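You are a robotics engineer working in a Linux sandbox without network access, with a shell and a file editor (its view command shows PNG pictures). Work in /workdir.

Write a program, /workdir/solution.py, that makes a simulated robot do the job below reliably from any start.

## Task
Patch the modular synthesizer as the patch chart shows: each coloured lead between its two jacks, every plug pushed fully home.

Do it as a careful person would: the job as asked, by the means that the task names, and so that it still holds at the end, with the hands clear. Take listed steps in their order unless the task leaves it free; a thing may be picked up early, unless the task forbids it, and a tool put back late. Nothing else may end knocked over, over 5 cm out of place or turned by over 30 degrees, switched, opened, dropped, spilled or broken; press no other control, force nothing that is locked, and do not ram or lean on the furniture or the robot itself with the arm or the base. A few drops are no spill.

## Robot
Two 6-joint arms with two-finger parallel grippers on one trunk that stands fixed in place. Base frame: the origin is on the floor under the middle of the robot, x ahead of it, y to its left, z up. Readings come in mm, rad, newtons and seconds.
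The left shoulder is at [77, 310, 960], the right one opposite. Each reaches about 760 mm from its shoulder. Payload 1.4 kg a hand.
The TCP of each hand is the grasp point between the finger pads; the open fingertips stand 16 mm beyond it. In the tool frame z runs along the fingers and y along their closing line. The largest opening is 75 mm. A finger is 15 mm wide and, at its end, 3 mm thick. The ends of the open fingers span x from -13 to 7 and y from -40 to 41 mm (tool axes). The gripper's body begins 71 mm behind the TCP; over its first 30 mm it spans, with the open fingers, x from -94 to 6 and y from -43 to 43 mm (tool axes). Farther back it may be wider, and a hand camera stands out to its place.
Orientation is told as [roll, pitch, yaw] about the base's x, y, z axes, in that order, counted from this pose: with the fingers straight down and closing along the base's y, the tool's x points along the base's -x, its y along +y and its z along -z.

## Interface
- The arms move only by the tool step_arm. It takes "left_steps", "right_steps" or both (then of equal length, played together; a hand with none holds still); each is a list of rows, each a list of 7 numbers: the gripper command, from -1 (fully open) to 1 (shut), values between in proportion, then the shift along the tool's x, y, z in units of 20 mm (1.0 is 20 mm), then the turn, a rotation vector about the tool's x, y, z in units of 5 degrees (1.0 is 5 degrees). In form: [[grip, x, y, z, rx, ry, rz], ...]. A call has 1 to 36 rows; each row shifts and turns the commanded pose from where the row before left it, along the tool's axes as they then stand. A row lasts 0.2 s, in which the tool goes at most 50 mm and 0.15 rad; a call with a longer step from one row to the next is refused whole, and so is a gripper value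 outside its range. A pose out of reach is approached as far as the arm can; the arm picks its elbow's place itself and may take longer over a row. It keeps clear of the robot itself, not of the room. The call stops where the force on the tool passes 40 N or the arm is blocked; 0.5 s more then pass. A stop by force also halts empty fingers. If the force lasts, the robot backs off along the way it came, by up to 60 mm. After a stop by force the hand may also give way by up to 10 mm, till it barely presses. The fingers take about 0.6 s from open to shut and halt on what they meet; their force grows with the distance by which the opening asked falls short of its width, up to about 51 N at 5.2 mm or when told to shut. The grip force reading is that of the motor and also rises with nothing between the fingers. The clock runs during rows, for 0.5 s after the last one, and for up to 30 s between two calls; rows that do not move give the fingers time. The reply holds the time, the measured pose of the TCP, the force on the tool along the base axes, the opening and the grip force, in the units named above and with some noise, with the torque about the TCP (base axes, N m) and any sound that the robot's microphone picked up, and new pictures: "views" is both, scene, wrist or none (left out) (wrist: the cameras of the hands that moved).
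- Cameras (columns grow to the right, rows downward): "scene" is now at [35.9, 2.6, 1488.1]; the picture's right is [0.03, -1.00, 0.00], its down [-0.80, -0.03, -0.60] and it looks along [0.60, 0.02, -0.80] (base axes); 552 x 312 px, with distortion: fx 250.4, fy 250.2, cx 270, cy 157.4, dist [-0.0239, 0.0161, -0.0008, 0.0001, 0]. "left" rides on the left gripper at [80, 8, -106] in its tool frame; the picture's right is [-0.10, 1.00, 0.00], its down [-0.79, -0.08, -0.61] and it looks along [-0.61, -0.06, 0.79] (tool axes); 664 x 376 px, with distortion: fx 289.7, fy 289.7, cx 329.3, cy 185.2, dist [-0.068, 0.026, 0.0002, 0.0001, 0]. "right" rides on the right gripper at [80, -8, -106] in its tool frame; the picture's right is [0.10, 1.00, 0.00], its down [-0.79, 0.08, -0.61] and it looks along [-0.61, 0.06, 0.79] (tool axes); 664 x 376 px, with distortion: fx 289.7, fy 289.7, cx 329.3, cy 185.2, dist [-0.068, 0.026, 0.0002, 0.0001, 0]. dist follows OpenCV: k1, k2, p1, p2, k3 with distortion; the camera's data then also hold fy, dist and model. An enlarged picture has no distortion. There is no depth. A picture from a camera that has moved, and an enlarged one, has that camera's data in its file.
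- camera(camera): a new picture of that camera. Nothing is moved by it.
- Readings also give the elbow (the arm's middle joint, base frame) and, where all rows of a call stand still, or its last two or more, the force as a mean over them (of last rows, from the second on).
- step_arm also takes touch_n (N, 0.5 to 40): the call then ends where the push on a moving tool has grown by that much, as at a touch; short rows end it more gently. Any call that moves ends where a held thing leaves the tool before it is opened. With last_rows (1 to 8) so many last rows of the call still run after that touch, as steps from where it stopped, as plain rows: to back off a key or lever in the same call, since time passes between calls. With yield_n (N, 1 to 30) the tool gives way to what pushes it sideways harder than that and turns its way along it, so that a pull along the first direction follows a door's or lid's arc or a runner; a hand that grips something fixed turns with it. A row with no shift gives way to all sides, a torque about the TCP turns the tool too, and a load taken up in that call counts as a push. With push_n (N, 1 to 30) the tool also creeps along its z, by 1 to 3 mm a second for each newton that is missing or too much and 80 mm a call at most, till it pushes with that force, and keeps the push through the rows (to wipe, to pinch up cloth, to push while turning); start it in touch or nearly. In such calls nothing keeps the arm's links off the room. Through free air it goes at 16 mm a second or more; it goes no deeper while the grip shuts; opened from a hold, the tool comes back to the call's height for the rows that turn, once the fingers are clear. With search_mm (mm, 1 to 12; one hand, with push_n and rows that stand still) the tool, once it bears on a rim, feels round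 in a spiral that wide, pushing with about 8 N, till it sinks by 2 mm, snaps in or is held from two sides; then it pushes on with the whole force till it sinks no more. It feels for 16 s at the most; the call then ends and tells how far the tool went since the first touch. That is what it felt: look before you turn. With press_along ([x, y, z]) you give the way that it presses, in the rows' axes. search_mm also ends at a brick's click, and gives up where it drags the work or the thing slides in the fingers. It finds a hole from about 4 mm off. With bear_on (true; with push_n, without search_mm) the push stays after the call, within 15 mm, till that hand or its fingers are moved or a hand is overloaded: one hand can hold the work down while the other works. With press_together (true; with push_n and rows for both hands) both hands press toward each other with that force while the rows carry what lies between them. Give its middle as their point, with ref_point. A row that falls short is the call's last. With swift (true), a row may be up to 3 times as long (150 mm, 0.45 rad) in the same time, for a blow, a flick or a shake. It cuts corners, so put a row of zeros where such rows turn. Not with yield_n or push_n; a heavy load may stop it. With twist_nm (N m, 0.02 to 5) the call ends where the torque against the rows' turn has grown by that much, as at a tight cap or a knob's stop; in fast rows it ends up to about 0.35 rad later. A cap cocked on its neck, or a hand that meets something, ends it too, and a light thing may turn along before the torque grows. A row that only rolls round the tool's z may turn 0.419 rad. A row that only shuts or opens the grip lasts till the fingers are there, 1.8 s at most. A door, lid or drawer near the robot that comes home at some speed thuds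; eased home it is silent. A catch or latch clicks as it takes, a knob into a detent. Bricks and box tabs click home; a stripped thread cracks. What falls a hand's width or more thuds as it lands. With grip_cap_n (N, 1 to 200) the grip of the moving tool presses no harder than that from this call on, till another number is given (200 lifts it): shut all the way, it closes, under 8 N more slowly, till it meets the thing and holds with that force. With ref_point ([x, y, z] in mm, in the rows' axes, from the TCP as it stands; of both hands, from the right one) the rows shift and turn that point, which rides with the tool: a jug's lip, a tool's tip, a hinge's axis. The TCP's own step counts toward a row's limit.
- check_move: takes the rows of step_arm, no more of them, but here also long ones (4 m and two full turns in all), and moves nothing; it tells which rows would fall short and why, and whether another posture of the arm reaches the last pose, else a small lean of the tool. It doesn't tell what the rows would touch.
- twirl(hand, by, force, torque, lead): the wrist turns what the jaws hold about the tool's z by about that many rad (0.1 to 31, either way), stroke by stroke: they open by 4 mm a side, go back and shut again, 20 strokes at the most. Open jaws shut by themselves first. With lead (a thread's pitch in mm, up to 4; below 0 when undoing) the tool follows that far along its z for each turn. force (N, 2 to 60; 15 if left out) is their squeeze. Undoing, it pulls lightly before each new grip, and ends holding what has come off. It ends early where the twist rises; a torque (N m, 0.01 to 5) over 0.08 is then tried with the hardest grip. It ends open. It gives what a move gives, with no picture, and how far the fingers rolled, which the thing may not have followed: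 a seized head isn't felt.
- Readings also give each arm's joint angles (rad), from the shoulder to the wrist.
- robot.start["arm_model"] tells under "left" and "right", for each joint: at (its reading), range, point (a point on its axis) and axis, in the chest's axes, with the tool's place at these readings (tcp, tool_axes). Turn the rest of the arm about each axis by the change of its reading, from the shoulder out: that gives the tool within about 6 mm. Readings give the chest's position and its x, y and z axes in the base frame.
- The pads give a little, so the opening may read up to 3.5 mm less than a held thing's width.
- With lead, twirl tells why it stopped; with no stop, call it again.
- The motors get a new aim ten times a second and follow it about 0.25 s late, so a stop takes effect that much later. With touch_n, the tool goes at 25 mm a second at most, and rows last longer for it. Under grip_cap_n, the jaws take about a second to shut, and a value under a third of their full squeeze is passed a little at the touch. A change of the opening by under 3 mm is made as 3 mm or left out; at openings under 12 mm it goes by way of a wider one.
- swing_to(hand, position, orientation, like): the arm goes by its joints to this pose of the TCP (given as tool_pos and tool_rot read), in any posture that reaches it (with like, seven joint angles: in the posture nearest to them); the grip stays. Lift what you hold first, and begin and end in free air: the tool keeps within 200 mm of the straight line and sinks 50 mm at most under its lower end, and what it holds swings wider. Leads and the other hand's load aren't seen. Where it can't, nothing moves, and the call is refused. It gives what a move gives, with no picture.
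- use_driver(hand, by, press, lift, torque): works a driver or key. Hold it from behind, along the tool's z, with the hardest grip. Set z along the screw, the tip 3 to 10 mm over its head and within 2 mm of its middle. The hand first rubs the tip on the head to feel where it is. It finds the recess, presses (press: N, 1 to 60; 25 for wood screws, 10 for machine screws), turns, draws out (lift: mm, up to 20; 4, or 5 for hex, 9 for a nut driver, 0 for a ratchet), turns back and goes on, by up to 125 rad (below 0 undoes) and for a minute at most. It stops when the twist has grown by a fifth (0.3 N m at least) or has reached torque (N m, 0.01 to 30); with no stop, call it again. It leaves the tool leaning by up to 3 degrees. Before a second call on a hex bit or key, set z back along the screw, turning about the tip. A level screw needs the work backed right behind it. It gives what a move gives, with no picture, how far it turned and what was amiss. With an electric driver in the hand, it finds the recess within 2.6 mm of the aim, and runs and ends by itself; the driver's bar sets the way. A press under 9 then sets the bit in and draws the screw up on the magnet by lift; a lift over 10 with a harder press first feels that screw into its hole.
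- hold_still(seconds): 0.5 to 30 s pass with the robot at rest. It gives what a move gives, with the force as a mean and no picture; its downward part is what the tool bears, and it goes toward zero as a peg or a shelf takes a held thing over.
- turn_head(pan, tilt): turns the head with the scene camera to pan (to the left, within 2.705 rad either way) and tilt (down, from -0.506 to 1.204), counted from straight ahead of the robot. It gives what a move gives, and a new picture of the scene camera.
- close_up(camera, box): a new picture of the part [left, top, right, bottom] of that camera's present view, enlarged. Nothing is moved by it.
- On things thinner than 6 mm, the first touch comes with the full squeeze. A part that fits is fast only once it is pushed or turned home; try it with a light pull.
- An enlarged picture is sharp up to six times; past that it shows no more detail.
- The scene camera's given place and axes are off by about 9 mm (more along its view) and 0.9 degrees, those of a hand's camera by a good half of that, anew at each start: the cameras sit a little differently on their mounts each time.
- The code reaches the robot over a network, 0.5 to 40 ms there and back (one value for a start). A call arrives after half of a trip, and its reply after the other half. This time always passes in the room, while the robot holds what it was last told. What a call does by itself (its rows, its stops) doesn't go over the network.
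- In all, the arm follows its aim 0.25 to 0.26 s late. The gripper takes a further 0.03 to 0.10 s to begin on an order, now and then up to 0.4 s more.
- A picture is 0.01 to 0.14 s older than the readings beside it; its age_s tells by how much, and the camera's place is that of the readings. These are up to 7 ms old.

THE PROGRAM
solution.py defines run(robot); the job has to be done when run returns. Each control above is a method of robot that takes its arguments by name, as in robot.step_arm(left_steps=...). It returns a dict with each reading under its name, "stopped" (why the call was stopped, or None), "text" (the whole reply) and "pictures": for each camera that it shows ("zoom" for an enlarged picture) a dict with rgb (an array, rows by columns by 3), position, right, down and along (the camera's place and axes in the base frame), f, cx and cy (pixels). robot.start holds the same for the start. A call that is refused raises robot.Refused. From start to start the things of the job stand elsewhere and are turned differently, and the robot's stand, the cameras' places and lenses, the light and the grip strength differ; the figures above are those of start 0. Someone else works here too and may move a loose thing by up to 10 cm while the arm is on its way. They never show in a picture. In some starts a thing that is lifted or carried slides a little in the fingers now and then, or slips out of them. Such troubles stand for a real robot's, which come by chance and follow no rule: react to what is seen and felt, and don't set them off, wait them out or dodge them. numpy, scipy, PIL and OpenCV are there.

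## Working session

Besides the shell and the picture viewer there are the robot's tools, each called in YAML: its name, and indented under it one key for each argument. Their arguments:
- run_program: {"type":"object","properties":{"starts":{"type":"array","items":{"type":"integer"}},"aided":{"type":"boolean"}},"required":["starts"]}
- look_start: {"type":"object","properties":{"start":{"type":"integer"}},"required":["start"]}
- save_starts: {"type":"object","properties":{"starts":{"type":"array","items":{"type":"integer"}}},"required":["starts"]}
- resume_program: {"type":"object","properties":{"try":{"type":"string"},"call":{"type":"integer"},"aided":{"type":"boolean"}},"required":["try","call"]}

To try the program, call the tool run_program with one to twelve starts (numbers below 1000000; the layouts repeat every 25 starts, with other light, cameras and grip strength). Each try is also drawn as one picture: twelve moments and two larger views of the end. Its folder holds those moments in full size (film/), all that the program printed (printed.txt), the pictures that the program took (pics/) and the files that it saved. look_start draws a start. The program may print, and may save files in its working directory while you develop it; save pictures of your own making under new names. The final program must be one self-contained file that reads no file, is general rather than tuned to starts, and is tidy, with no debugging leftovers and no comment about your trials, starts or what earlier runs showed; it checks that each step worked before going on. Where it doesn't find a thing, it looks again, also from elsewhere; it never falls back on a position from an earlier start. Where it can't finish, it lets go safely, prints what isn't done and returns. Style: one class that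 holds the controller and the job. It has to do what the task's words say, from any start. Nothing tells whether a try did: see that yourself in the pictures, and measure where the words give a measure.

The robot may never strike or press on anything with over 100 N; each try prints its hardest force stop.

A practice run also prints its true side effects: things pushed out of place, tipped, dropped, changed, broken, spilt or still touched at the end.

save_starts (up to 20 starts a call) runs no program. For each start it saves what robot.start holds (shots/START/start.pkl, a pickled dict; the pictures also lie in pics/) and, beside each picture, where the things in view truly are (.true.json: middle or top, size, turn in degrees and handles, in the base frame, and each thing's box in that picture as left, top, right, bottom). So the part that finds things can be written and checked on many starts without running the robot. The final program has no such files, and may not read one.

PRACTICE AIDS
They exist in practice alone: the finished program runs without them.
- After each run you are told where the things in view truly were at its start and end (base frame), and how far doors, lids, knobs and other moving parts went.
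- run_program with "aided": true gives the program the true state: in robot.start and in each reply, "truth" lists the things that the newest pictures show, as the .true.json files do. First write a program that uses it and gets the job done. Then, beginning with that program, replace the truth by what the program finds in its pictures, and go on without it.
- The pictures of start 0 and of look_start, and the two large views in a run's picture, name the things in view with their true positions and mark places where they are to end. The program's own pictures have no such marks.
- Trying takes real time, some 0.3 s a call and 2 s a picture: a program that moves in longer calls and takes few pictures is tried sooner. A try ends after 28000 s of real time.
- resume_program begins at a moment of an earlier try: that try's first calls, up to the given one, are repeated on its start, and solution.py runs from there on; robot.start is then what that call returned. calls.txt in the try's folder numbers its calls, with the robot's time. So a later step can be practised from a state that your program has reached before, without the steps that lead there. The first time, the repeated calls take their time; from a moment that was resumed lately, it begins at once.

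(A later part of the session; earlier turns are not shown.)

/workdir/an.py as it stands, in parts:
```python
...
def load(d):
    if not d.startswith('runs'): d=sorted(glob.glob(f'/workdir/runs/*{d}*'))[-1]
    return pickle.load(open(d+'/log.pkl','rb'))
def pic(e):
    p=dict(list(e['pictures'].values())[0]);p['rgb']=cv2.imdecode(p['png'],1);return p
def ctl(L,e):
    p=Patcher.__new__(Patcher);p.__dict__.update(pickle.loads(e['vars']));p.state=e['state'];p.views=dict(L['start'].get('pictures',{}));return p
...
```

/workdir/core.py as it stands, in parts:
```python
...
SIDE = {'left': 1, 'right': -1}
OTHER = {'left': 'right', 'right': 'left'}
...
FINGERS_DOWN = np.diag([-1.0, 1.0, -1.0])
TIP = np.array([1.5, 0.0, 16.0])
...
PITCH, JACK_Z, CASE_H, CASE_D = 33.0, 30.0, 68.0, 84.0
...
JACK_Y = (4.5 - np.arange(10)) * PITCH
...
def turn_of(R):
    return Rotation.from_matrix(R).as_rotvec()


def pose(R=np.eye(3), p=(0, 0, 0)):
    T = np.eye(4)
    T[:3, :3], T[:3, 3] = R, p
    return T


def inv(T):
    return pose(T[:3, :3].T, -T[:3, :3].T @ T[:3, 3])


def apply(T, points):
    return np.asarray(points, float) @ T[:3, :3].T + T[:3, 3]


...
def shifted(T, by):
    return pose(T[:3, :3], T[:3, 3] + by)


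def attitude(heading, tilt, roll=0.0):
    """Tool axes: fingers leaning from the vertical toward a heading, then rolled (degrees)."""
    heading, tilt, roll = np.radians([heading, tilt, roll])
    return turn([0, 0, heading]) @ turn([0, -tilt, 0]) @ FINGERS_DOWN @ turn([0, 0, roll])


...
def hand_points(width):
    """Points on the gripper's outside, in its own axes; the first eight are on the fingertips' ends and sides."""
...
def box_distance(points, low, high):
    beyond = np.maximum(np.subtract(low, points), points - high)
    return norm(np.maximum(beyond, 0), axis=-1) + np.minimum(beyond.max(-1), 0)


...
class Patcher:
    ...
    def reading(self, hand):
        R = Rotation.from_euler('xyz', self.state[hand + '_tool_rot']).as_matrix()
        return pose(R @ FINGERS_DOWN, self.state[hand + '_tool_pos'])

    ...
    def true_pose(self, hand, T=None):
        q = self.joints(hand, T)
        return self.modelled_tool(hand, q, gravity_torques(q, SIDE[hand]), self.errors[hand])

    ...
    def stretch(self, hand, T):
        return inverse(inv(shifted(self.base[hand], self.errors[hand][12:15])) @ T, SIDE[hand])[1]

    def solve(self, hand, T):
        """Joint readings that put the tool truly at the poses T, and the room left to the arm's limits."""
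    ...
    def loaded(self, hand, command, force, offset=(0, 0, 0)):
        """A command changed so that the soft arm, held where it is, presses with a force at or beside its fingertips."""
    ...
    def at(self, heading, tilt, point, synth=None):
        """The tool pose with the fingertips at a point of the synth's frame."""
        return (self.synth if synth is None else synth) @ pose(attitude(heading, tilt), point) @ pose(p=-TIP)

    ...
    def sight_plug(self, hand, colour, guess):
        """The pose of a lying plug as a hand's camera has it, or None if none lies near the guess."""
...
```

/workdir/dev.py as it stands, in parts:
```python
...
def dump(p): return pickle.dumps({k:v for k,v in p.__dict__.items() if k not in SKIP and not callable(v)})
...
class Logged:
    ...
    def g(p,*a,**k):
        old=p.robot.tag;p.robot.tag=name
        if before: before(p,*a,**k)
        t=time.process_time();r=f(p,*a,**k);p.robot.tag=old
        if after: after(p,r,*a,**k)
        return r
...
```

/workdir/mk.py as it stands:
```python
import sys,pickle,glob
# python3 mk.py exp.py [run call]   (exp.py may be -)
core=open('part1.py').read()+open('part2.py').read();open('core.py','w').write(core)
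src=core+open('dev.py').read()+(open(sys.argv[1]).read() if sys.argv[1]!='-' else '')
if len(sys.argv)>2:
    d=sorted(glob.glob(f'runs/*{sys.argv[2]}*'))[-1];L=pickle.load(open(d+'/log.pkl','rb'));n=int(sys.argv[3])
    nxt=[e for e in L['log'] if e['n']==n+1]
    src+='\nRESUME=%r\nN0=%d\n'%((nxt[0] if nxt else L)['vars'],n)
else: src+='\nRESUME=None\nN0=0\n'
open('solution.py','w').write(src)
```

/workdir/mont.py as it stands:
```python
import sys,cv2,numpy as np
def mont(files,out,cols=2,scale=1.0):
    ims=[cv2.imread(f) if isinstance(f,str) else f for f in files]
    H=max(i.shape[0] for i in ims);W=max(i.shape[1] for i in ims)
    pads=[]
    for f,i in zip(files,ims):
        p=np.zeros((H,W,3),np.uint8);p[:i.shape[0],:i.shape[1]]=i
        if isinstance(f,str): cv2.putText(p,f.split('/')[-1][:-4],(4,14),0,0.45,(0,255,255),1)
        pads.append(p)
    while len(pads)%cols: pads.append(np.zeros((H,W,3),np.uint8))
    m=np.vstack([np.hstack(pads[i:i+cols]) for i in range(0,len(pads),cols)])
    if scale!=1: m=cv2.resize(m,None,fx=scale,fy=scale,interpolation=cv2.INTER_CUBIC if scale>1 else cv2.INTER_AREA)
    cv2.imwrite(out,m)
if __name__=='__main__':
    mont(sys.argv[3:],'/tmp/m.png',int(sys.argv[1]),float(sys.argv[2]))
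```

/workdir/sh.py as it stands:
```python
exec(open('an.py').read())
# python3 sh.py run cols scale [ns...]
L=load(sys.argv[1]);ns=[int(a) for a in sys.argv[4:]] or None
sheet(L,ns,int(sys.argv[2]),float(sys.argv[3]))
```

```bash
cd /workdir; cat > /tmp/h.py <<'E'
exec(open('/workdir/an.py').read())
def att(T):
    z=T[:3,2];tilt=np.degrees(np.arccos(-z[2]));hd=np.degrees(np.arctan2(z[1],z[0]));R=attitude(hd,tilt).T@T[:3,:3]
    return np.array([hd,tilt,np.degrees(np.arctan2(R[1,0],R[0,0]))]).round()
for d in sorted(glob.glob('/workdir/runs/'+sys.argv[1]+'*')):
    L=load(d[9:]);print(d);k=0
    for e in L['log']:
        if e['name']=='step_arm' and e['tag']=='start_plug' and max(len(e['kw'].get(h+'_steps',[])) for h in SIDE)>8 and e['kw'].get('left_steps',e['kw'].get('right_steps'))[0][0]==1:
            h='left' if 'left_steps' in e['kw'] else 'right';o=OTHER[h];p=ctl(L,e)
            A,B=p.reading(h),p.reading(o);At,Bt=p.true_pose(h),p.true_pose(o)
            bad='meet' in e['text']
            k+=bad
            if k<4 or not bad: print(e['n'],h,'BAD' if bad else 'ok ','read',(apply(A,TIP)-apply(B,TIP)).round(),att(A),att(B),'true',(apply(At,TIP)-apply(Bt,TIP)).round(),att(At),att(Bt),'elbows',np.round(e['state']['left_elbow']),np.round(e['state']['right_elbow']))
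E
python3 /tmp/h.py 025 | cut -c1-200
```

```text
/workdir/runs/025_start0
41 right ok  read [ 73. -85.  55.] [81. 42.  7.] [-1. 29.  1.] true [ 76. -76.  62.] [77. 45. -1.] [-0. 30. -1.] elbows [ 181.  204. 1187.] [ 229. -221. 1165.]
73 right ok  read [ 71. -88.  58.] [81. 42.  7.] [-1. 29.  1.] true [ 74. -78.  65.] [77. 45. -0.] [ 0. 30. -1.] elbows [ 178.  220. 1194.] [ 231. -207. 1158.]
114 left ok  read [77. 88. 71.] [-79.  45.   0.] [-5. 27. -4.] true [76. 78. 63.] [-77.  45.   1.] [ 1. 30.  0.] elbows [ 225.  205. 1162.] [ 182. -222. 1193.]
149 left ok  read [73. 91. 69.] [-79.  45.  -0.] [-7. 28. -5.] true [72. 78. 63.] [-77.  45.   0.] [ 0. 30.  0.] elbows [ 217.  249. 1181.] [ 196. -170. 1164.]
190 right ok  read [ 73. -88.  59.] [81. 42.  6.] [-1. 29.  1.] true [ 77. -77.  66.] [78. 45. -0.] [ 1. 30. -0.] elbows [ 172.  236. 1200.] [ 236. -191. 1146.]
223 right ok  read [ 70. -83.  56.] [81. 42.  7.] [-0. 29.  1.] true [ 73. -77.  63.] [77. 45. -1.] [ 0. 30. -0.] elbows [ 194.  150. 1152.] [ 223. -262. 1179.]
264 left BAD read [75. 86. 88.] [-79.  45.   0.] [-5. 27. -4.] true [74. 77. 79.] [-77.  45.   0.] [ 0. 30. -0.] elbows [ 224.  193. 1157.] [ 178. -237. 1198.]
279 left ok  read [77. 84. 75.] [-79.  45.   0.] [-5. 26. -3.] true [75. 74. 66.] [-77.  45.   1.] [ 1. 30.  0.] elbows [ 229.  190. 1152.] [ 180. -235. 1197.]
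321 left ok  read [74. 86. 70.] [-78.  45.   0.] [-7. 28. -6.] true [73. 75. 63.] [-76.  45.   1.] [-0. 31. -1.] elbows [ 222.  220. 1169.] [ 188. -204. 1184.]
/workdir/runs/025_start10
41 left ok  read [78. 53. 59.] [-76.  46.   4.] [ 4. 35.  5.] true [72. 75. 66.] [-77.  45.   0.] [-0. 30. -0.] elbows [ 210.  228. 1180.] [ 167. -201. 1192.]
82 left ok  read [85. 52. 54.] [-76.  45.   4.] [ 6. 35.  7.] true [74. 75. 63.] [-77.  45.   1.] [ 0. 30.  0.] elbows [ 208.  267. 1189.] [ 178. -147. 1159.]
123 right BAD read [ 63. -63. 114.] [73. 48. -6.] [-1. 32.  1.] true [ 69. -80. 101.] [77. 45.  0.] [-0. 30. -0.] elbows [ 169.  229. 1200.] [ 195. -212. 1183.]
138 right BAD read [ 65. -62. 103.] [73. 49. -6.] [-1. 32.  0.] true [ 72. -79.  90.] [77. 45. -0.] [-1. 30. -1.] elbows [ 168.  230. 1201.] [ 197. -211. 1181.]
153 right BAD read [ 65. -58. 107.] [73. 48. -6.] [-1. 32.  1.] true [ 72. -75.  93.] [77. 45. -1.] [-0. 30.  0.] elbows [ 168.  228. 1200.] [ 196. -210. 1181.]
321 left ok  read [74. 57. 56.] [-76.  46.   4.] [ 4. 35.  4.] true [71. 78. 63.] [-77.  45.   0.] [-0. 30. -0.] elbows [ 214.  214. 1173.] [ 162. -219. 1200.]
365 left ok  read [80. 56. 62.] [-76.  45.   4.] [ 5. 35.  6.] true [73. 79. 70.] [-77.  45.   0.] [ 0. 31.  0.] elbows [ 206.  244. 1186.] [ 170. -184. 1184.]
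/workdir/runs/025_start2
41 left ok  read [74. 60. 64.] [-76.  47.   0.] [ 4. 33.  7.] true [75. 73. 61.] [-77.  45.   0.] [ 1. 30.  0.] elbows [ 217.  207. 1168.] [ 164. -228. 1201.]
72 left ok  read [76. 61. 63.] [-75.  47.   1.] [ 4. 32.  7.] true [74. 74. 62.] [-77.  45.   1.] [ 0. 30.  0.] elbows [ 204.  251. 1188.] [ 179. -175. 1175.]
152 right ok  read [ 72. -65.  66.] [76. 47. -0.] [-3. 32. -6.] true [ 76. -77.  62.] [78. 45. -0.] [ 1. 30.  0.] elbows [ 172.  208. 1193.] [ 209. -227. 1180.]
183 right ok  read [ 68. -63.  69.] [76. 48. -0.] [-2. 32. -5.] true [ 73. -75.  65.] [77. 45. -1.] [ 1. 31.  0.] elbows [ 169.  222. 1198.] [ 211. -213. 1174.]
225 left ok  read [67. 62. 71.] [-76.  47.   0.] [ 3. 32.  6.] true [70. 75. 67.] [-77.  45.   1.] [ 1. 30.  0.] elbows [ 216.  194. 1163.] [ 160. -243. 1206.]
269 left ok  read [72. 64. 66.] [-75.  47.   1.] [ 3. 33.  7.] true [72. 77. 63.] [-76.  45.   1.] [ 0. 31.  0.] elbows [ 210.  224. 1178.] [ 171. -211. 1194.]
310 right ok  read [ 72. -65.  67.] [76. 47. -0.] [-3. 32. -5.] true [ 79. -77.  62.] [77. 45. -1.] [ 0. 30.  0.] elbows [ 162.  240. 1205.] [ 218. -196. 1162.]
349 right ok  read [ 74. -66.  64.] [75. 46. -1.] [-3. 32. -6.] true [ 74. -77.  63.] [77. 45. -1.] [ 1. 30.  0.] elbows [ 187.  152. 1158.] [ 201. -266. 1193.]
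/workdir/runs/025_start21
41 left ok  read [73. 75. 77.] [-77.  47.   1.] [-1. 29. -1.] true [74. 78. 66.] [-76.  45.  -0.] [ 1. 30.  0.] elbows [ 230.  157. 1130.] [ 160. -267. 1210.]
71 left ok  read [74. 76. 71.] [-77.  46.   2.] [-1. 30. -1.] true [73. 79. 63.] [-76.  45.   0.] [ 0. 30.  0.] elbows [ 218.  207. 1167.] [ 173. -224. 1197.]
116 right ok  read [ 73. -72.  55.] [78. 44.  0.] [-3. 31. -2.] true [ 73. -76.  61.] [78. 45. -1.] [ 1. 30. -0.] elbows [ 188.  151. 1157.] [ 211. -264. 1187.]
157 right ok  read [ 73. -74.  55.] [78. 44.  0.] [-2. 31. -3.] true [ 74. -78.  60.] [78. 45. -0.] [ 1. 30. -1.] elbows [ 184.  170. 1170.] [ 213. -252. 1184.]
199 left ok  read [73. 85. 79.] [-67.  47.   1.] [ 0. 29. -0.] true [74. 89. 68.] [-67.  45.  -0.] [ 2. 30.  1.] elbows [ 223.  145. 1127.] [ 157. -279. 1212.]
248 left ok  read [69. 76. 73.] [-74.  47.   2.] [ 1. 30. -1.] true [69. 80. 63.] [-74.  45.   0.] [ 3. 30. -0.] elbows [ 226.  173. 1144.] [ 168. -256. 1206.]
289 left ok  read [73. 75. 75.] [-74.  46.   2.] [ 1. 30. -2.] true [73. 78. 65.] [-74.  45.   1.] [ 3. 30. -1.] elbows [ 223.  189. 1156.] [ 171. -242. 1202.]
/workdir/runs/025_start4
41 left ok  read [81. 80. 54.] [-79.  43.  -1.] [ 1. 30.  1.] true [76. 74. 62.] [-78.  45.   0.] [-1. 30. -0.] elbows [ 238.  177. 1137.] [ 163. -248. 1206.]
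89 left ok  read [78. 79. 52.] [-80.  43.  -1.] [ 2. 30.  2.] true [73. 75. 60.] [-78.  45.   0.] [-1. 30.  0.] elbows [ 226.  225. 1168.] [ 178. -202. 1188.]
136 right BAD read [ 69. -85.  94.] [78. 46.  0.] [ 5. 28.  7.] true [ 73. -75.  86.] [77. 45. -0.] [-1. 30. -1.] elbows [ 193.  175. 1168.] [ 204. -249. 1188.]
151 right ok  read [ 71. -87.  69.] [78. 46. -0.] [ 5. 28.  8.] true [ 75. -77.  61.] [77. 45. -0.] [-0. 30.  0.] elbows [ 193.  175. 1168.] [ 213. -246. 1182.]
167 right ok  read [ 70. -86.  69.] [78. 46. -1.] [ 5. 28.  8.] true [ 75. -76.  61.] [77. 45. -1.] [-0. 30. -0.] elbows [ 193.  175. 1168.] [ 212. -246. 1183.]
183 right ok  read [ 66. -88.  68.] [78. 46. -0.] [ 6. 28.  7.] true [ 71. -78.  60.] [77. 45. -1.] [-0. 30. -0.] elbows [ 193.  175. 1168.] [ 211. -247. 1184.]
199 right ok  read [ 72. -84.  73.] [78. 46. -0.] [ 4. 28.  7.] true [ 76. -74.  64.] [77. 45. -0.] [-1. 30. -0.] elbows [ 188.  193. 1179.] [ 215. -232. 1178.]
215 right ok  read [ 68. -86.  72.] [78. 46. -0.] [ 5. 28.  8.] true [ 72. -76.  64.] [77. 45. -1.] [-1. 30. -0.] elbows [ 194.  175. 1167.] [ 211. -246. 1183.]
231 right ok  read [ 72. -83.  75.] [78. 46. -1.] [ 4. 28.  7.] true [ 76. -74.  66.] [77. 45. -1.] [-1. 30. -1.] elbows [ 189.  192. 1178.] [ 215. -232. 1178.]
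247 right ok  read [ 69. -86.  74.] [78. 46. -0.] [ 5. 28.  7.] true [ 73. -76.  66.] [77. 45. -1.] [-1. 30. -1.] elbows [ 194.  175. 1168.] [ 211. -246. 1184.]
280 right BAD read [ 74. -81.  75.] [78. 46. -0.] [ 4. 28.  7.] true [ 78. -72.  67.] [77. 45. -1.] [-1. 30. -1.] elbows [ 188.  192. 1179.] [ 214. -232. 1179.]
318 left ok  read [79. 83. 55.] [-79.  42.  -1.] [ 2. 30.  2.] true [74. 76. 63.] [-78.  45.   0.] [ 0. 30.  0.] elbows [ 240.  160. 1122.] [ 157. -263. 1210.]
350 left ok  read [77. 80. 53.] [-79.  42.  -1.] [ 1. 30.  1.] true [72. 74. 62.] [-78.  45.   0.] [-1. 30. -0.] elbows [ 232.  193. 1151.] [ 167. -235. 1202.]
391 left ok  read [80. 81. 54.] [-80.  42.  -2.] [ 2. 30.  2.] true [75. 76. 62.] [-78.  45.   0.] [-0. 30.  0.] elbows [ 230.  210. 1160.] [ 173. -219. 1196.]
/workdir/runs/025_start5
41 left ok  read [74. 65. 63.] [-74.  44.  -0.] [ 4. 31.  6.] true [73. 75. 64.] [-77.  45.   1.] [ 1. 30.  1.] elbows [ 218.  204. 1166.] [ 166. -228. 1201.]
71 left ok  read [77. 69. 57.] [-75.  43.  -1.] [ 3. 31.  6.] true [74. 78. 60.] [-77.  45.   0.] [ 0. 30.  1.] elbows [ 210.  247. 1185.] [ 180. -177. 1176.]
112 right ok  read [ 65. -68.  69.] [77. 47.  1.] [ 2. 32. -2.] true [ 73. -75.  66.] [77. 45. -0.] [ 0. 30. -0.] elbows [ 176.  202. 1189.] [ 209. -228. 1180.]
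142 right ok  read [ 63. -69.  69.] [77. 46.  1.] [ 3. 32. -2.] true [ 72. -75.  66.] [77. 45. -1.] [ 1. 30. -0.] elbows [ 172.  219. 1196.] [ 212. -213. 1173.]
183 left ok  read [72. 65. 62.] [-75.  44.  -1.] [ 3. 31.  6.] true [73. 75. 63.] [-77.  45.   0.] [ 1. 30.  1.] elbows [ 222.  187. 1156.] [ 161. -243. 1206.]
225 left ok  read [75. 64. 59.] [-74.  44.  -0.] [ 3. 31.  6.] true [74. 74. 61.] [-77.  45.   1.] [ 1. 31.  1.] elbows [ 215.  219. 1174.] [ 171. -212. 1194.]
266 right ok  read [ 65. -68.  71.] [77. 47.  0.] [ 3. 32. -1.] true [ 74. -74.  67.] [77. 46. -1.] [ 1. 30.  0.] elbows [ 167.  234. 1202.] [ 216. -198. 1165.]
307 right ok  read [ 69. -67.  64.] [77. 46.  0.] [ 1. 32. -2.] true [ 73. -74.  64.] [78. 45. -0.] [ 1. 30.  1.] elbows [ 188.  147. 1154.] [ 203. -267. 1192.]
/workdir/runs/025_start6
42 right ok  read [ 69. -62.  46.] [78. 46.  1.] [ -8.  37. -10.] true [ 69. -76.  63.] [77. 45. -0.] [-1. 30. -1.] elbows [ 135.  263. 1216.] [ 226. -178. 1147.]
84 right ok  read [ 70. -63.  45.] [79. 46.  1.] [-6. 37. -8.] true [ 73. -74.  63.] [77. 45. -0.] [ 0. 30.  0.] elbows [ 128.  275. 1219.] [ 231. -159. 1130.]
130 right ok  read [ 90. -50.  46.] [79. 46.  1.] [-12.  35. -14.] true [ 77. -74.  62.] [77. 45. -0.] [-1. 30. -0.] elbows [ 167.  179. 1183.] [ 216. -251. 1181.]
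177 right ok  read [ 78. -51.  47.] [79. 46.  1.] [-10.  36. -12.] true [ 73. -71.  64.] [77. 45. -0.] [-2. 30. -1.] elbows [ 151.  232. 1207.] [ 222. -208. 1165.]
218 right ok  read [ 65. -70.  45.] [79. 46.  2.] [-5. 38. -7.] true [ 70. -76.  62.] [77. 45. -0.] [-0. 30. -0.] elbows [ 126.  284. 1220.] [ 236. -141. 1110.]
261 right ok  read [ 79. -59.  47.] [77. 46.  1.] [-11.  36. -13.] true [ 71. -80.  64.] [75. 45. -0.] [-2. 30. -1.] elbows [ 157.  219. 1202.] [ 216. -225. 1175.]
302 right ok  read [ 83. -71.  55.] [77. 46.  1.] [ -9.  34. -10.] true [ 74. -94.  71.] [75. 45. -1.] [ 1. 29.  4.] elbows [ 164.  201. 1193.] [ 211. -241. 1182.]
373 left BAD read [ 70.  64. 112.] [-74.  51.   7.] [ 0. 29.  3.] true [78. 75. 86.] [-79.  45.   1.] [-2. 30.  1.] elbows [ 184.  248. 1198.] [ 185. -188. 1179.]
388 left BAD read [72. 61. 96.] [-74.  51.   7.] [ 1. 29.  3.] true [79. 71. 70.] [-79.  45.   1.] [-1. 30.  0.] elbows [ 191.  245. 1194.] [ 184. -188. 1179.]
404 left BAD read [ 71.  59. 100.] [-75.  51.   7.] [ 1. 29.  2.] true [78. 70. 74.] [-79.  45.   0.] [-1. 30.  0.] elbows [ 189.  245. 1195.] [ 183. -189. 1180.]
/workdir/runs/025_start7
41 left ok  read [72. 62. 71.] [-74.  47.   2.] [ 5. 32.  8.] true [74. 75. 63.] [-77.  45.   0.] [ 1. 30.  0.] elbows [ 226.  156. 1132.] [ 149. -272. 1214.]
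73 left ok  read [77. 63. 68.] [-74.  47.   3.] [ 5. 31.  8.] true [74. 77. 63.] [-77.  45.   1.] [ 0. 30. -0.] elbows [ 214.  206. 1170.] [ 166. -230. 1201.]
133 right ok  read [ 69. -62.  63.] [77. 47.  2.] [-3. 33. -4.] true [ 73. -74.  64.] [78. 45. -0.] [ 0. 30.  0.] elbows [ 184.  149. 1157.] [ 202. -269. 1192.]
163 right ok  read [ 68. -63.  63.] [77. 47.  2.] [-2. 33. -4.] true [ 74. -75.  63.] [78. 45. -1.] [ 1. 30. -0.] elbows [ 181.  168. 1171.] [ 204. -256. 1189.]
204 left ok  read [69. 70. 73.] [-65.  48.   2.] [ 4. 32.  7.] true [72. 83. 63.] [-67.  45.   0.] [ 0. 30. -0.] elbows [ 219.  144. 1129.] [ 145. -282. 1215.]
234 left ok  read [72. 64. 69.] [-74.  47.   3.] [ 4. 32.  8.] true [72. 77. 62.] [-76.  45.   1.] [ 0. 30. -0.] elbows [ 221.  174. 1149.] [ 154. -259. 1211.]
276 left ok  read [76. 64. 70.] [-74.  47.   3.] [ 5. 31.  8.] true [75. 78. 64.] [-76.  45.   1.] [ 0. 30. -0.] elbows [ 217.  191. 1161.] [ 160. -246. 1207.]
```

```bash
cd /workdir; cat > e3.py <<'E'
def job(p):
    out=[]
    S=pose(p=(450,0,753));p.synth=S
    def rows(h,Ts):
        A=p.command[h];R=[]
        for B in Ts:
            D=inv(A)@B;R.append(np.r_[1.0,D[:3,3]/20,turn_of(D[:3,:3])/np.radians(5)].tolist());A=B
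        return R
    def chk(tag,**k):
        try: r=p.robot._r.check_move(**{h+'_steps':rows(h,T) for h,T in k.items()});t=r['text']
        except p.robot.Refused as e: t='REFUSED '+str(e)
        out.append((tag,t))
    for py in (12,112):
      for patt,px in (((0,30,0),-47),((0,30,0),-28),((5,28,8),-47),((5,28,8),-28)):
        push=S@pose(attitude(*patt),(px,py,28))@pose(p=-TIP)
        for hd,tilt,roll in ((78,45,0),(73,48,-6),(78,45,20),(78,45,40),(65,45,0),(65,45,30),(90,45,0),(78,38,0),(55,45,30)):
          for z in (72,100,140):
            aps=np.r_[220,220,np.arange(130,30,-3)]
            hold=[S@pose(attitude(hd,tilt,roll),(27,py-a,z+(150 if i==0 else 0)))@pose(p=-TIP) for i,a in enumerate(aps)]
            chk((py,patt,px,z,(hd,tilt,roll)),left=[shifted(push,[0,100,150])]+[push]*(len(aps)-1),right=hold)
    pickle.dump(out,open('probe.pkl','wb'))
E
python3 mk.py e3.py; cat > /tmp/pr.py <<'E'
import pickle,re,numpy as np,sys
out=pickle.load(open(f'/workdir/runs/{sys.argv[1]}/probe.pkl','rb'))
aps=np.r_[220,220,np.arange(130,30,-3)]
R={}
for tag,t in out:
    m=re.search(r'\(row (\d+): ([^;]*); short by ([\d.]+)',t)
    s='ok' if not m else f"{aps[int(m[1])-1]+float(m[3]):.0f}{'' if 'other arm' in m[2] else 'b' if 'body' in m[2] else '?'}"
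    R.setdefault(tag[:-1],[]).append(s)
print([t[0][-1] for t in out[:27:3]])
for k,v in R.items(): print(str(k).ljust(34),*[x.rjust(5) for x in v])
E
```

```text
(no output)
```

run_program:
  starts: [4]

```text
start 4: the program ran to its end; ended at 8 s after 216 calls; force stops 0; side effects: none; picture: runs/027_start4/film.png
truly, at the start (base frame, mm): red patch lead middle [625.0, -25.0, 752.0]; patch plug middle [710.0, -3.0, 755.0], turned -90.0 degrees; patch plug middle [710.0, -47.0, 755.0], turned -90.0 degrees; yellow patch lead middle [625.0, 65.0, 752.0]; patch plug middle [710.0, 43.0, 755.0], turned -90.0 degrees; green patch lead middle [625.0, -205.0, 752.0]; patch plug middle [710.0, -183.0, 755.0], turned -90.0 degrees; patch plug middle [710.0, -227.0, 755.0], turned -90.0 degrees; blue patch lead middle [625.0, -115.0, 752.0]; patch plug middle [710.0, -93.0, 755.0], turned -90.0 degrees; patch plug middle [710.0, -137.0, 755.0], turned -90.0 degrees; modular synthesizer middle [492.0, -70.0, 791.0], turned -90.0 degrees; synthesizer work board middle [535.0, -70.0, 744.0], turned -90.0 degrees
truly, at the end (base frame, mm): red patch lead middle [625.0, -25.0, 752.0]; patch plug middle [710.0, -3.0, 755.0], turned -90.0 degrees; patch plug middle [710.0, -47.0, 755.0], turned -90.0 degrees; yellow patch lead middle [625.0, 65.0, 752.0]; patch plug middle [710.0, 43.0, 755.0], turned -90.0 degrees; green patch lead middle [625.0, -205.0, 752.0]; patch plug middle [710.0, -183.0, 755.0], turned -90.0 degrees; patch plug middle [710.0, -227.0, 755.0], turned -90.0 degrees; blue patch lead middle [625.0, -115.0, 752.0]; patch plug middle [710.0, -93.0, 755.0], turned -90.0 degrees; patch plug middle [710.0, -137.0,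 755.0], turned -90.0 degrees; modular synthesizer middle [492.0, -70.0, 791.0], turned -90.0 degrees; synthesizer work board middle [535.0, -70.0, 744.0], turned -90.0 degrees
```

```bash
cd /workdir; python3 /tmp/pr.py 027_start4
```

```text
[(78, 45, 0), (73, 48, -6), (78, 45, 20), (78, 45, 40), (65, 45, 0), (65, 45, 30), (90, 45, 0), (78, 38, 0), (55, 45, 30)]
(12, (0, 30, 0), -47, 72)             ok    ok    ok    ok    ok    ok    ok    ok    ok
(12, (0, 30, 0), -47, 100)           102   101    ok    ok   107    ok  226?   111    ok
(12, (0, 30, 0), -47, 140)            86    95    58    56    94    73  248?    97    83
(12, (0, 30, 0), -28, 72)             ok    49    ok    ok    41    ok    ok    ok    ok
(12, (0, 30, 0), -28, 100)           105    95    83    ok   118    ok  226?   119    ok
(12, (0, 30, 0), -28, 140)           105   108    82    70   113    84  248?   116    92
(12, (5, 28, 8), -47, 72)             ok    41    ok    ok    41    ok    ok    ok    ok
(12, (5, 28, 8), -47, 100)           120   115    ok    ok   125    ok  226?   131    ok
(12, (5, 28, 8), -47, 140)           104   112    75    75   110    90  248?   115    99
(12, (5, 28, 8), -28, 72)             78    70    ok    ok    90    ok    62    65    38
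(12, (5, 28, 8), -28, 100)           118   109   103    ok   136    88  226?   134    92
(12, (5, 28, 8), -28, 140)           120   118   100    86   127    97  248?   134   106
(112, (0, 30, 0), -47, 72)            ok    ok    ok    ok    ok    ok    ok    ok    ok
(112, (0, 30, 0), -47, 100)           90    81    ok    ok   101    ok    73   103    ok
(112, (0, 30, 0), -47, 140)           90    98    58    50    96    67    79    99    76
(112, (0, 30, 0), -28, 72)            ok    39    ok    ok    41    ok    ok    ok    ok
(112, (0, 30, 0), -28, 100)           86    77    81    ok    99    59    71   100    60
(112, (0, 30, 0), -28, 140)          100    95    82    63   113    77    87   116    84
(112, (5, 28, 8), -47, 72)            ok    42    ok    ok    ok    ok    ok    ok    ok
(112, (5, 28, 8), -47, 100)          105    95    73    ok   117    ok    90   119    ok
(112, (5, 28, 8), -47, 140)          106   111    75    69   114    84    98   116    92
(112, (5, 28, 8), -28, 72)            65    54    ok    ok    75    ok    44    66    ok
(112, (5, 28, 8), -28, 100)           97    90   103    ok   111    83    87   113    86
(112, (5, 28, 8), -28, 140)          109   104   100    79   123    92    98   126    97
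```

```bash
cd /workdir; cat > /tmp/hh.py <<'E'
exec(open('/workdir/an.py').read())
L=load('025_start21');e=[e for e in L['log'] if e['n']==33][0];p=ctl(L,e)
for h in SIDE: p.errors[h]*=0
p.gaps={j:0 for j in range(9)}
def setq(h,T):
    p.state=dict(p.state);p.state[h+'_tool_pos']=T[:3,3];p.state[h+'_tool_rot']=Rotation.from_matrix(T[:3,:3]@FINGERS_DOWN).as_euler('xyz')
for hd,tilt,roll,ap in ((78,45,0,74),(78,45,40,74),(78,52,45,74),(68,45,40,74),(68,52,45,74),(60,52,45,74),(50,50,45,74),(40,50,45,80),(68,55,60,74)):
    out=[]
    for yc,j in ((80,0),(80,2),(30,0),(-20,0),(-20,5),(-120,5),(120,1)):
        p.synth=p.board=pose(p=(450,yc,753))
        T=p.synth@pose(attitude(hd,tilt,roll),(27,JACK_Y[j]-ap,CASE_H+2))@pose(p=-TIP)
        setq('right',T)
        lag=norm((p.loaded('right',T,24*np.array([-.1,0,-1]))-T)[:3,3])
        out.append(f"{p.stretch('right',T):.0f}/{p.solve('right',T)[1]:.2f}/{lag:.0f}")
    pts=apply(inv(p.synth)@T,hand_points(0))
    kn=box_distance(pts,(48,-160,0),(70,160,85)).min();cs=box_distance(pts[8:],(0,-177,-50),(84,177,68)).min();pl=box_distance(pts,(-45,-160,0),(0,160,38)).min()
    push=p.synth@pose(attitude(0,30),(-20,JACK_Y[j],28))@pose(p=-TIP);push2=p.synth@pose(attitude(0,55),(-13,JACK_Y[j],28))@pose(p=-TIP)
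    from scipy.spatial import ConvexHull
    def dense(T,w):
        P=hand_points(w);rs=np.random.RandomState(0);G=[P[:24],np.r_[P[16:24],P[24:48]],P[48:64],P[64:]]
        return apply(T,np.vstack([g[i]*t+g[k]*(1-t) for g in G for i in range(len(g)) for k in range(i+1) for t in (0,.25,.5,.75)]))
    from scipy.spatial import cKDTree
    d=[cKDTree(dense(P,w)).query(dense(T,0))[0].min() for P,w in ((push,12),(push2,24))]
    print((hd,tilt,roll,ap),*out,'knob %.0f case %.0f plugs %.0f hands'%(kn,cs,pl),np.round(d))
E
python3 /tmp/hh.py
```

```text
(78, 45, 0, 74) 477/0.33/220 438/0.72/202 447/0.63/206 420/0.90/193 371/0.80/148 375/0.72/123 481/0.29/222 knob 14 case 12 plugs 36 hands [21. 31.]
(78, 45, 40, 74) 488/0.22/209 452/0.58/189 460/0.50/194 437/0.73/179 395/0.79/132 403/0.72/110 492/0.18/212 knob 6 case 9 plugs 37 hands [38. 57.]
(78, 52, 45, 74) 466/0.44/222 432/0.78/198 439/0.71/204 417/0.85/186 384/0.66/135 400/0.60/114 470/0.40/224 knob 4 case 6 plugs 37 hands [48. 63.]
(68, 45, 40, 74) 470/0.40/223 432/0.78/203 441/0.69/208 415/0.95/193 367/0.86/145 373/0.77/121 474/0.36/225 knob 7 case 9 plugs 37 hands [39. 51.]
(68, 52, 45, 74) 445/0.65/238 408/1.02/215 417/0.93/221 392/0.98/203 351/0.75/149 364/0.64/124 450/0.60/241 knob 7 case 6 plugs 36 hands [49. 59.]
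(60, 52, 45, 74) 432/0.78/251 393/1.15/228 402/1.08/234 376/1.11/217 327/0.85/162 336/0.70/133 437/0.73/253 knob 9 case 6 plugs 36 hands [49. 53.]
(50, 50, 45, 74) 428/0.82/258 386/1.24/238 396/1.14/243 367/1.21/228 309/0.91/178 310/0.83/148 433/0.77/260 knob 12 case 6 plugs 36 hands [42. 42.]
(40, 50, 45, 80) 418/0.92/263 374/1.24/246 384/1.23/250 353/1.14/238 288/0.82/193 285/0.80/163 423/0.87/265 knob 16 case 6 plugs 36 hands [39. 39.]
(68, 55, 60, 74) 434/0.76/243 399/0.99/217 407/1.01/224 383/0.94/204 347/0.70/146 365/0.58/123 438/0.72/246 knob 5 case 4 plugs 36 hands [56. 61.]
```

```bash
cd /workdir; sed -n '/^\[411 /,$p' runs/025_start6/printed.txt | grep -v "^    jack" | cut -c1-200 | head -60; python3 sh.py 025_start6 3 1.0 382 397 413 424 435 444
```

```text
[411 t568] SURVEY True synth [4.32 1.05] -1.6 true (array([455.03,  81.47]), np.float64(-2.0))
     blue [ -54.1 -119.4    2. ] hd20 pitch-0.0 TRUE [ -56.9 -120.5    7. ] hd-56 tilt68 err [ 2.8  1.1 -5. ]
[411 t568] LAY_LEAD blue right [-102.0, -133.0, -3.0, -12.0, 24.0] 32 67.0 False
[411 t568]   spot (-105.0, np.float64(-120.0))
[413 t572]   cable [340.01 -34.13 751.31]
[414 t573]    ease r tip[-103.6 -128.9   10.7] lag[0.1 0.9 3.8] w31.9 miss[ 1.5 -1.4  0.7]
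[415 t574]    ease r tip[-101.2 -129.9    3. ] lag[-0.3  2.9 13.3] w31.9 miss[-0.7 -0.2 -9.6]
[416 t576]    jaws 0 r tip[ -98.1 -115.9    3.5] lag[ 2.5 16.2 13.7] w1.1
[419 t580]    jaws 22 r tip[-106. -118.    4.] lag[-1.1  1.9  2.7] w21.8
[419 t580]  -> None
[422 t583] SURVEY True synth [4.37 1.03] -1.6 true (array([455.03,  81.47]), np.float64(-2.0))
     blue [-135.7 -123.     2. ] hd-172 pitch-0.0 TRUE [ -60.9 -118.7    8. ] hd-19 tilt66 err [-74.8  -4.4  -6. ]
[422 t583] LAY_LEAD blue left [-83.0, -109.0, -3.0, -102.0, 24.0] 42 67.0 False
[422 t583]   spot (-105.0, np.float64(-120.0))
[424 t589]   cable [368.44 -18.1  751.31]
[425 t590]    ease l tip[ -76.6 -118.1   14.5] lag[ 1.3 -0.   4.3] w42.0 miss[-1.   2.2 -3.1]
[426 t591]    ease l tip[ -70.2 -123.7    5.7] lag[ 10.5 -11.2  18.6] w42.0 miss[ -6.9   7.5 -12.1]
    > 427 stopped in row 1 (left hand): the held thing left the tool; the commanded pose is now the measured one
    STOPPED 427 stopped in row 1 (left hand): the held thing left the tool; the commanded pose is now the measured one
[427 t593]    jaws 0 l tip[ -62.2 -126.1    9.8] lag[0. 0. 0.] w9.8
[428 t594]    jaws 22 l tip[ -63.1 -125.5   10.5] lag[-0.9  0.5  0.7] w22.1
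[428 t594]  -> None
[433 t599] SURVEY True synth [4.31 1.01] -1.6 true (array([455.03,  81.47]), np.float64(-2.0))
     blue [ -50.1 -122.     2. ] hd26 pitch-0.0 TRUE [ -52.8 -123.4    8. ] hd-26 tilt64 err [ 2.6  1.4 -6. ]
[433 t599] TAKE_PLUG blue right [-38.0, -116.0, 18.0, 24.0, 180.0]
[435 t604]   plug [ -50.  -115.8    3.3] hd5 pitch17.9 TRUE [ -52.8 -123.4    8. ] hd-26 tilt64 err [ 2.8  7.5 -4.7] guess off [ 0.7  2.1 -2.2]
[436 t606]    ease r tip[ -55.6 -117.8   19. ] lag[-1.1 -0.   1.3] w21.8 miss[-0.   1.4 -0.1]
[437 t607]    ease r tip[ -56.9 -116.4    0.5] lag[-0.4 -0.5  1.1] w21.8 miss[ 1.  -0.1  2.3]
[438 t608]    jaws 0 r tip[ -56.2 -116.8    1.1] lag[ 0.3 -0.8  1.7] w15.7
[438 t608]  -> False
[439 t609]    jaws 24 r tip[ -56.8 -116.2    0.6] lag[-0.3 -0.3  1.2] w23.5
[442 t613] SURVEY True synth [4.34 1.03] -1.6 true (array([455.03,  81.47]), np.float64(-2.0))
[442 t613] TAKE_PLUG blue right [-39.0, -114.0, 18.0, 24.0, 180.0]
[444 t617]   plug [ -56.  -117.6    7.4] hd5 pitch17.2 TRUE [ -53.8 -121.4    8. ] hd-25 tilt64 err [-2.1  3.8 -0.6] guess off [-4.2 -1.5  2. ]
[445 t620]    ease r tip[ -60.6 -120.2   22.4] lag[-1.3  0.4  0.2] w23.5 miss[-1.3  2.   0.5]
[446 t621]    ease r tip[ -60.6 -117.     8.2] lag[ 2.7 -0.5  3.5] w23.5 miss[-1.1 -1.1 -1.2]
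[447 t622]    jaws 0 r tip[ -60.7 -116.9    7.4] lag[ 2.6 -0.5  2.7] w15.4
[447 t622]  -> False
[448 t623]    jaws 24 r tip[ -61.1 -116.6    7.4] lag[ 2.2 -0.1  2.7] w23.5
[451 t626] SURVEY True synth [4.34 1.03] -1.6 true (array([455.03,  81.47]), np.float64(-2.0))
stopped early
```

View /tmp/m.png

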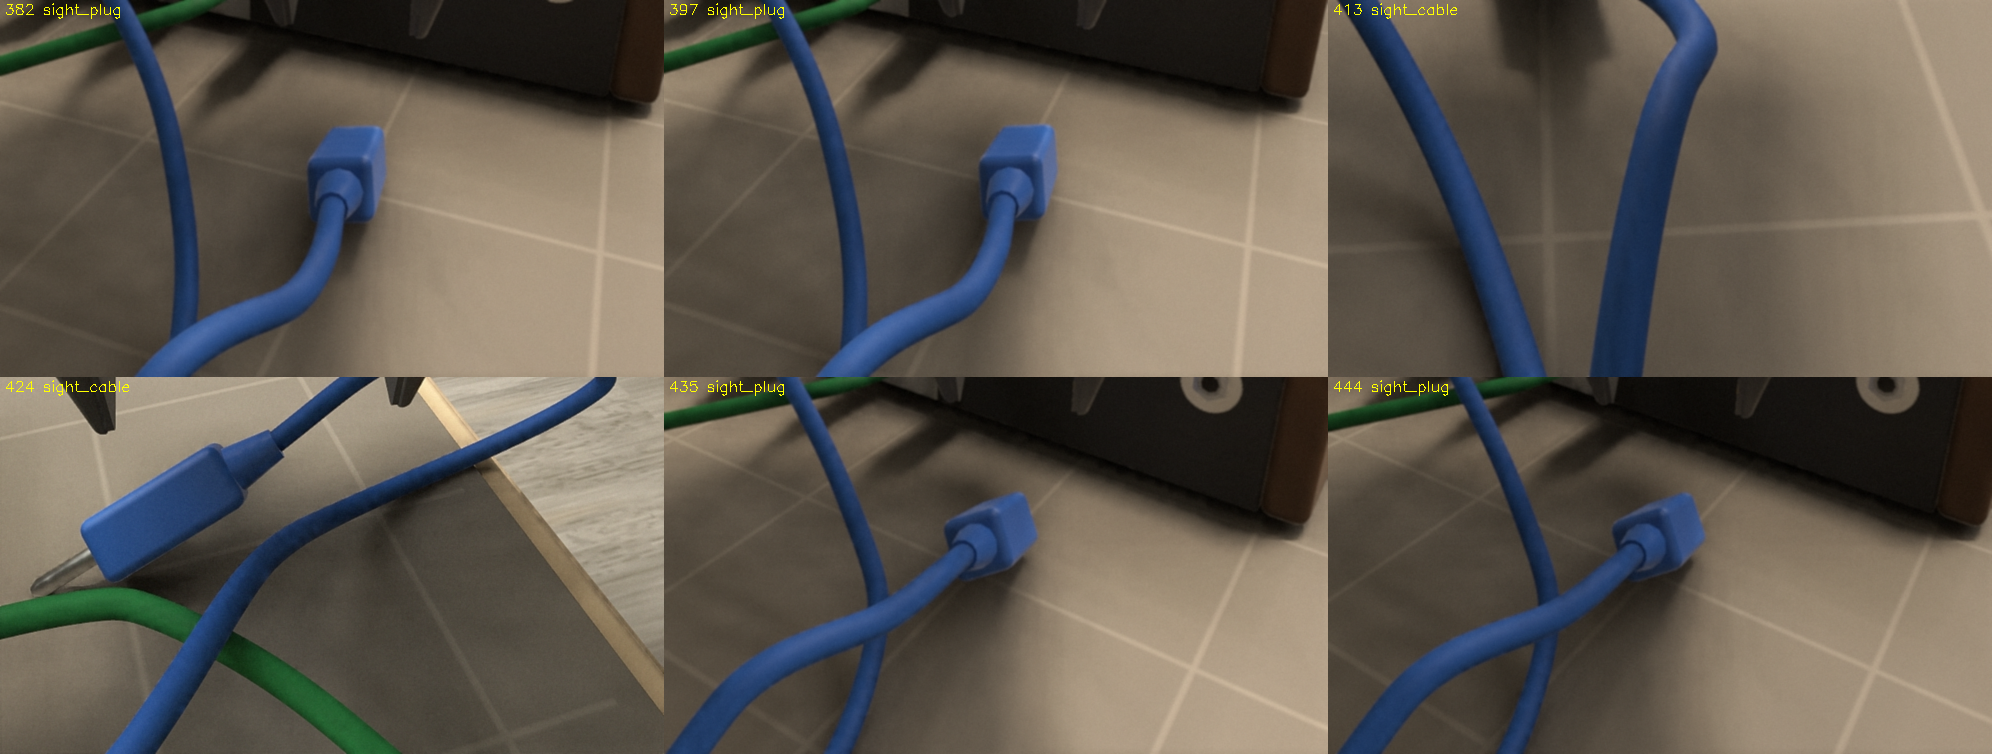

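```bash
cd /workdir; cat > /tmp/roll.py <<'E'
exec(open('/workdir/an.py').read())
import re
for run in sys.argv[1:]:
  for d in sorted(glob.glob('/workdir/runs/'+run+'*')):
    L=load(d[9:]);txt=open(d+'/printed.txt').read();out=[]
    for i,e in enumerate(L['log']):
        if e['tag']=='sight_plug' and 'pictures' in e:
            p=ctl(L,e);h=e['kw']['camera'];P=pic(e)
            colour=[m for m in re.finditer(r'\[(\d+) t\d+\] TAKE_PLUG (\w+)',txt) if int(m[1])<e['n']][-1][2]
            guess=p.attempts[colour][-1]@p.HOLD
            p.zoom=lambda *a:P
            T=p.sight_plug(h,colour,guess)
            w=[x['state'][h+'_gripper_width'] for x in L['log'][i:i+6] if x['tag']=='jaws'][:1]
            if T is None: out.append(f"{e['n']}:None");continue
            roll=np.degrees(np.arctan2(T[2,1],T[2,2]));pitch=-np.degrees(np.arcsin(T[2,0]))
            out.append(f"{e['n']}:r{roll:.0f}p{pitch:.0f}w{w[0] if w else 0:.1f}")
    print(d[14:],*out)
E
time python3 /tmp/roll.py 025 022
```

```text
025_start0 35:r-2p-3w11.1 67:r-15p5w11.3 108:r-0p-5w11.1 143:r14p5w11.2 184:r-0p-4w11.1 217:r-15p2w11.3 258:r-0p-6w11.1 273:r-1p-4w11.1 315:r-0p-0w11.1
025_start10 35:r0p-5w11.0 76:r-23p12w11.0 117:r1p-3w11.0 132:r0p2w11.0 147:r-1p0w11.0 162:r2p-2w11.0 177:r2p-3w11.0 192:r2p-0w11.0 207:r-2p3w10.7 233:r1p0w11.0 248:r2p-0w11.0 263:r3p-1w11.0 289:r1p2w11.0 315:r-0p-6w11.0 359:r11p4w11.4 406:r1p-2w11.0
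025_start2 35:r0p-3w11.0 65:r17p5w11.0 146:r1p-1w11.0 176:r-14p4w11.0 219:r0p-4w11.0 263:r0p0w11.0 304:r-0p-4w11.0 342:r-8p3w11.0
025_start21 35:r-1p-4w11.2 65:r14p5w11.2 110:r-1p-3w10.9 151:r-4p1w11.2 193:r0p-6w11.2 242:r11p5w11.2 283:r-0p-3w11.2
025_start4 35:r-1p-4w11.1 83:r15p5w11.1 130:r-1p-4w11.1 145:r0p-2w11.1 161:r-2p0w11.1 177:r0p-2w11.1 193:r-0p-2w11.1 209:r-0p-1w11.1 225:r1p-2w11.1 241:r-2p2w11.1 274:r1p-1w11.1 312:r-0p-5w11.1 344:r11p6w11.3 385:r1p-3w11.1
025_start5 35:r0p-2w10.9 65:r17p4w11.3 106:r2p-4w10.9 136:r-14p5w10.9 177:r-0p-4w10.9 219:r1p1w10.9 260:r1p-4w10.9 301:r-8p17w10.9
025_start6 35:r-1p-1w10.9 78:r-4p2w11.2 123:r-1p-2w11.2 171:r15p5w11.2 212:r-0p-3w11.2 255:r-7p4w11.2 296:r0p-1w11.2 367:r-20p23w10.9 382:r-9p21w11.2 397:r-10p21w11.2 435:r-30p18w15.7 444:r-31p17w15.4
025_start7 35:r-0p-3w11.0 67:r16p5w11.3 127:r1p-5w11.0 157:r-14p4w11.3 198:r-0p-5w11.0 228:r11p5w11.0 270:r0p-5w11.0
022_start0 35:r-1p-3w11.1 65:r-15p5w11.2 111:r-11p8w11.2 151:r0p-1w11.1 186:r17p5w11.3 226:r0p-2w11.2 317:r2p10w11.2
022_start10 35:r1p-4w11.0 76:r18p4w11.2 114:r1p-0w11.0 151:r-14p6w11.2 217:r-1p-0w11.0 257:r0p0w11.0
022_start21 35:r-0p-4w10.9 62:r15p5w11.2 100:r-0p-2w10.9 127:r-9p0w11.2 169:r-0p-2w11.2 204:r-0p1w11.2 302:r-29p10w11.2 350:None 356:None 377:r-4p20w11.2
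022_start6 35:r-0p-1w11.2 86:r-4p2w11.2 131:r-1p-2w11.2 162:r14p5w11.2 248:r-1p-4w11.2 284:r14p4w11.2 353:r-0p1w10.9
real	0m34.131s
user	0m33.512s
sys	0m0.537s
```

```bash
cd /workdir; cat > /tmp/cr.py <<'E'
exec(open('/workdir/an.py').read())
L=load('025_start21');e=[e for e in L['log'] if e['n']==33][0];p=ctl(L,e)
for h in SIDE: p.errors[h]*=0
for yc in (-70,-20):
  p.synth=p.board=pose(p=(450,yc,753))
  for hd,tilt in ((0,35),(0,45),(20,35),(20,45),(20,55)):
    print(yc,hd,tilt,[f"{p.stretch('right',T):.0f}/{p.solve('right',T)[1]:.2f}" for T in [p.at(hd,tilt,x) for x in ((0,-260,280),(-60,-200,300),(-60,0,300),(-60,85,300),(-60,85,250),(-60,85,150),(-80,120,70),(-105,150,0),(-105,180,0))]])
E
python3 /tmp/cr.py
```

```text
-70 0 35 ['406/0.59', '387/0.50', '446/0.34', '493/0.15', '460/0.40', '405/0.80', '394/0.99', '396/0.98', '423/0.87']
-70 0 45 ['363/0.85', '348/0.72', '411/0.58', '461/0.42', '429/0.63', '374/0.89', '367/0.85', '375/0.81', '403/0.80']
-70 20 35 ['414/0.52', '389/0.47', '431/0.48', '473/0.37', '439/0.59', '383/0.98', '367/1.18', '366/1.13', '393/1.12']
-70 20 45 ['376/0.76', '352/0.69', '390/0.74', '433/0.67', '398/0.88', '341/1.08', '329/1.01', '333/1.02', '361/1.00']
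-70 20 55 ['335/1.01', '311/0.92', '347/1.01', '391/0.97', '356/1.05', '301/0.88', '294/0.84', '305/0.90', '333/0.87']
-20 0 35 ['405/0.59', '393/0.48', '472/0.25', '525/-0.15', '494/0.16', '443/0.67', '436/0.74', '442/0.68', '470/0.40']
-20 0 45 ['363/0.85', '355/0.71', '440/0.50', '495/0.15', '465/0.45', '415/0.86', '412/0.82', '423/0.79', '452/0.58']
-20 20 35 ['409/0.56', '391/0.50', '454/0.43', '502/0.08', '470/0.40', '418/0.89', '408/1.02', '411/0.99', '438/0.72']
-20 20 45 ['369/0.81', '352/0.73', '414/0.71', '463/0.47', '431/0.79', '378/1.09', '372/1.03', '379/0.98', '407/0.97']
-20 20 55 ['326/1.00', '310/0.92', '371/1.00', '422/0.88', '390/0.99', '339/0.99', '338/0.92', '352/0.86', '380/0.84']
```

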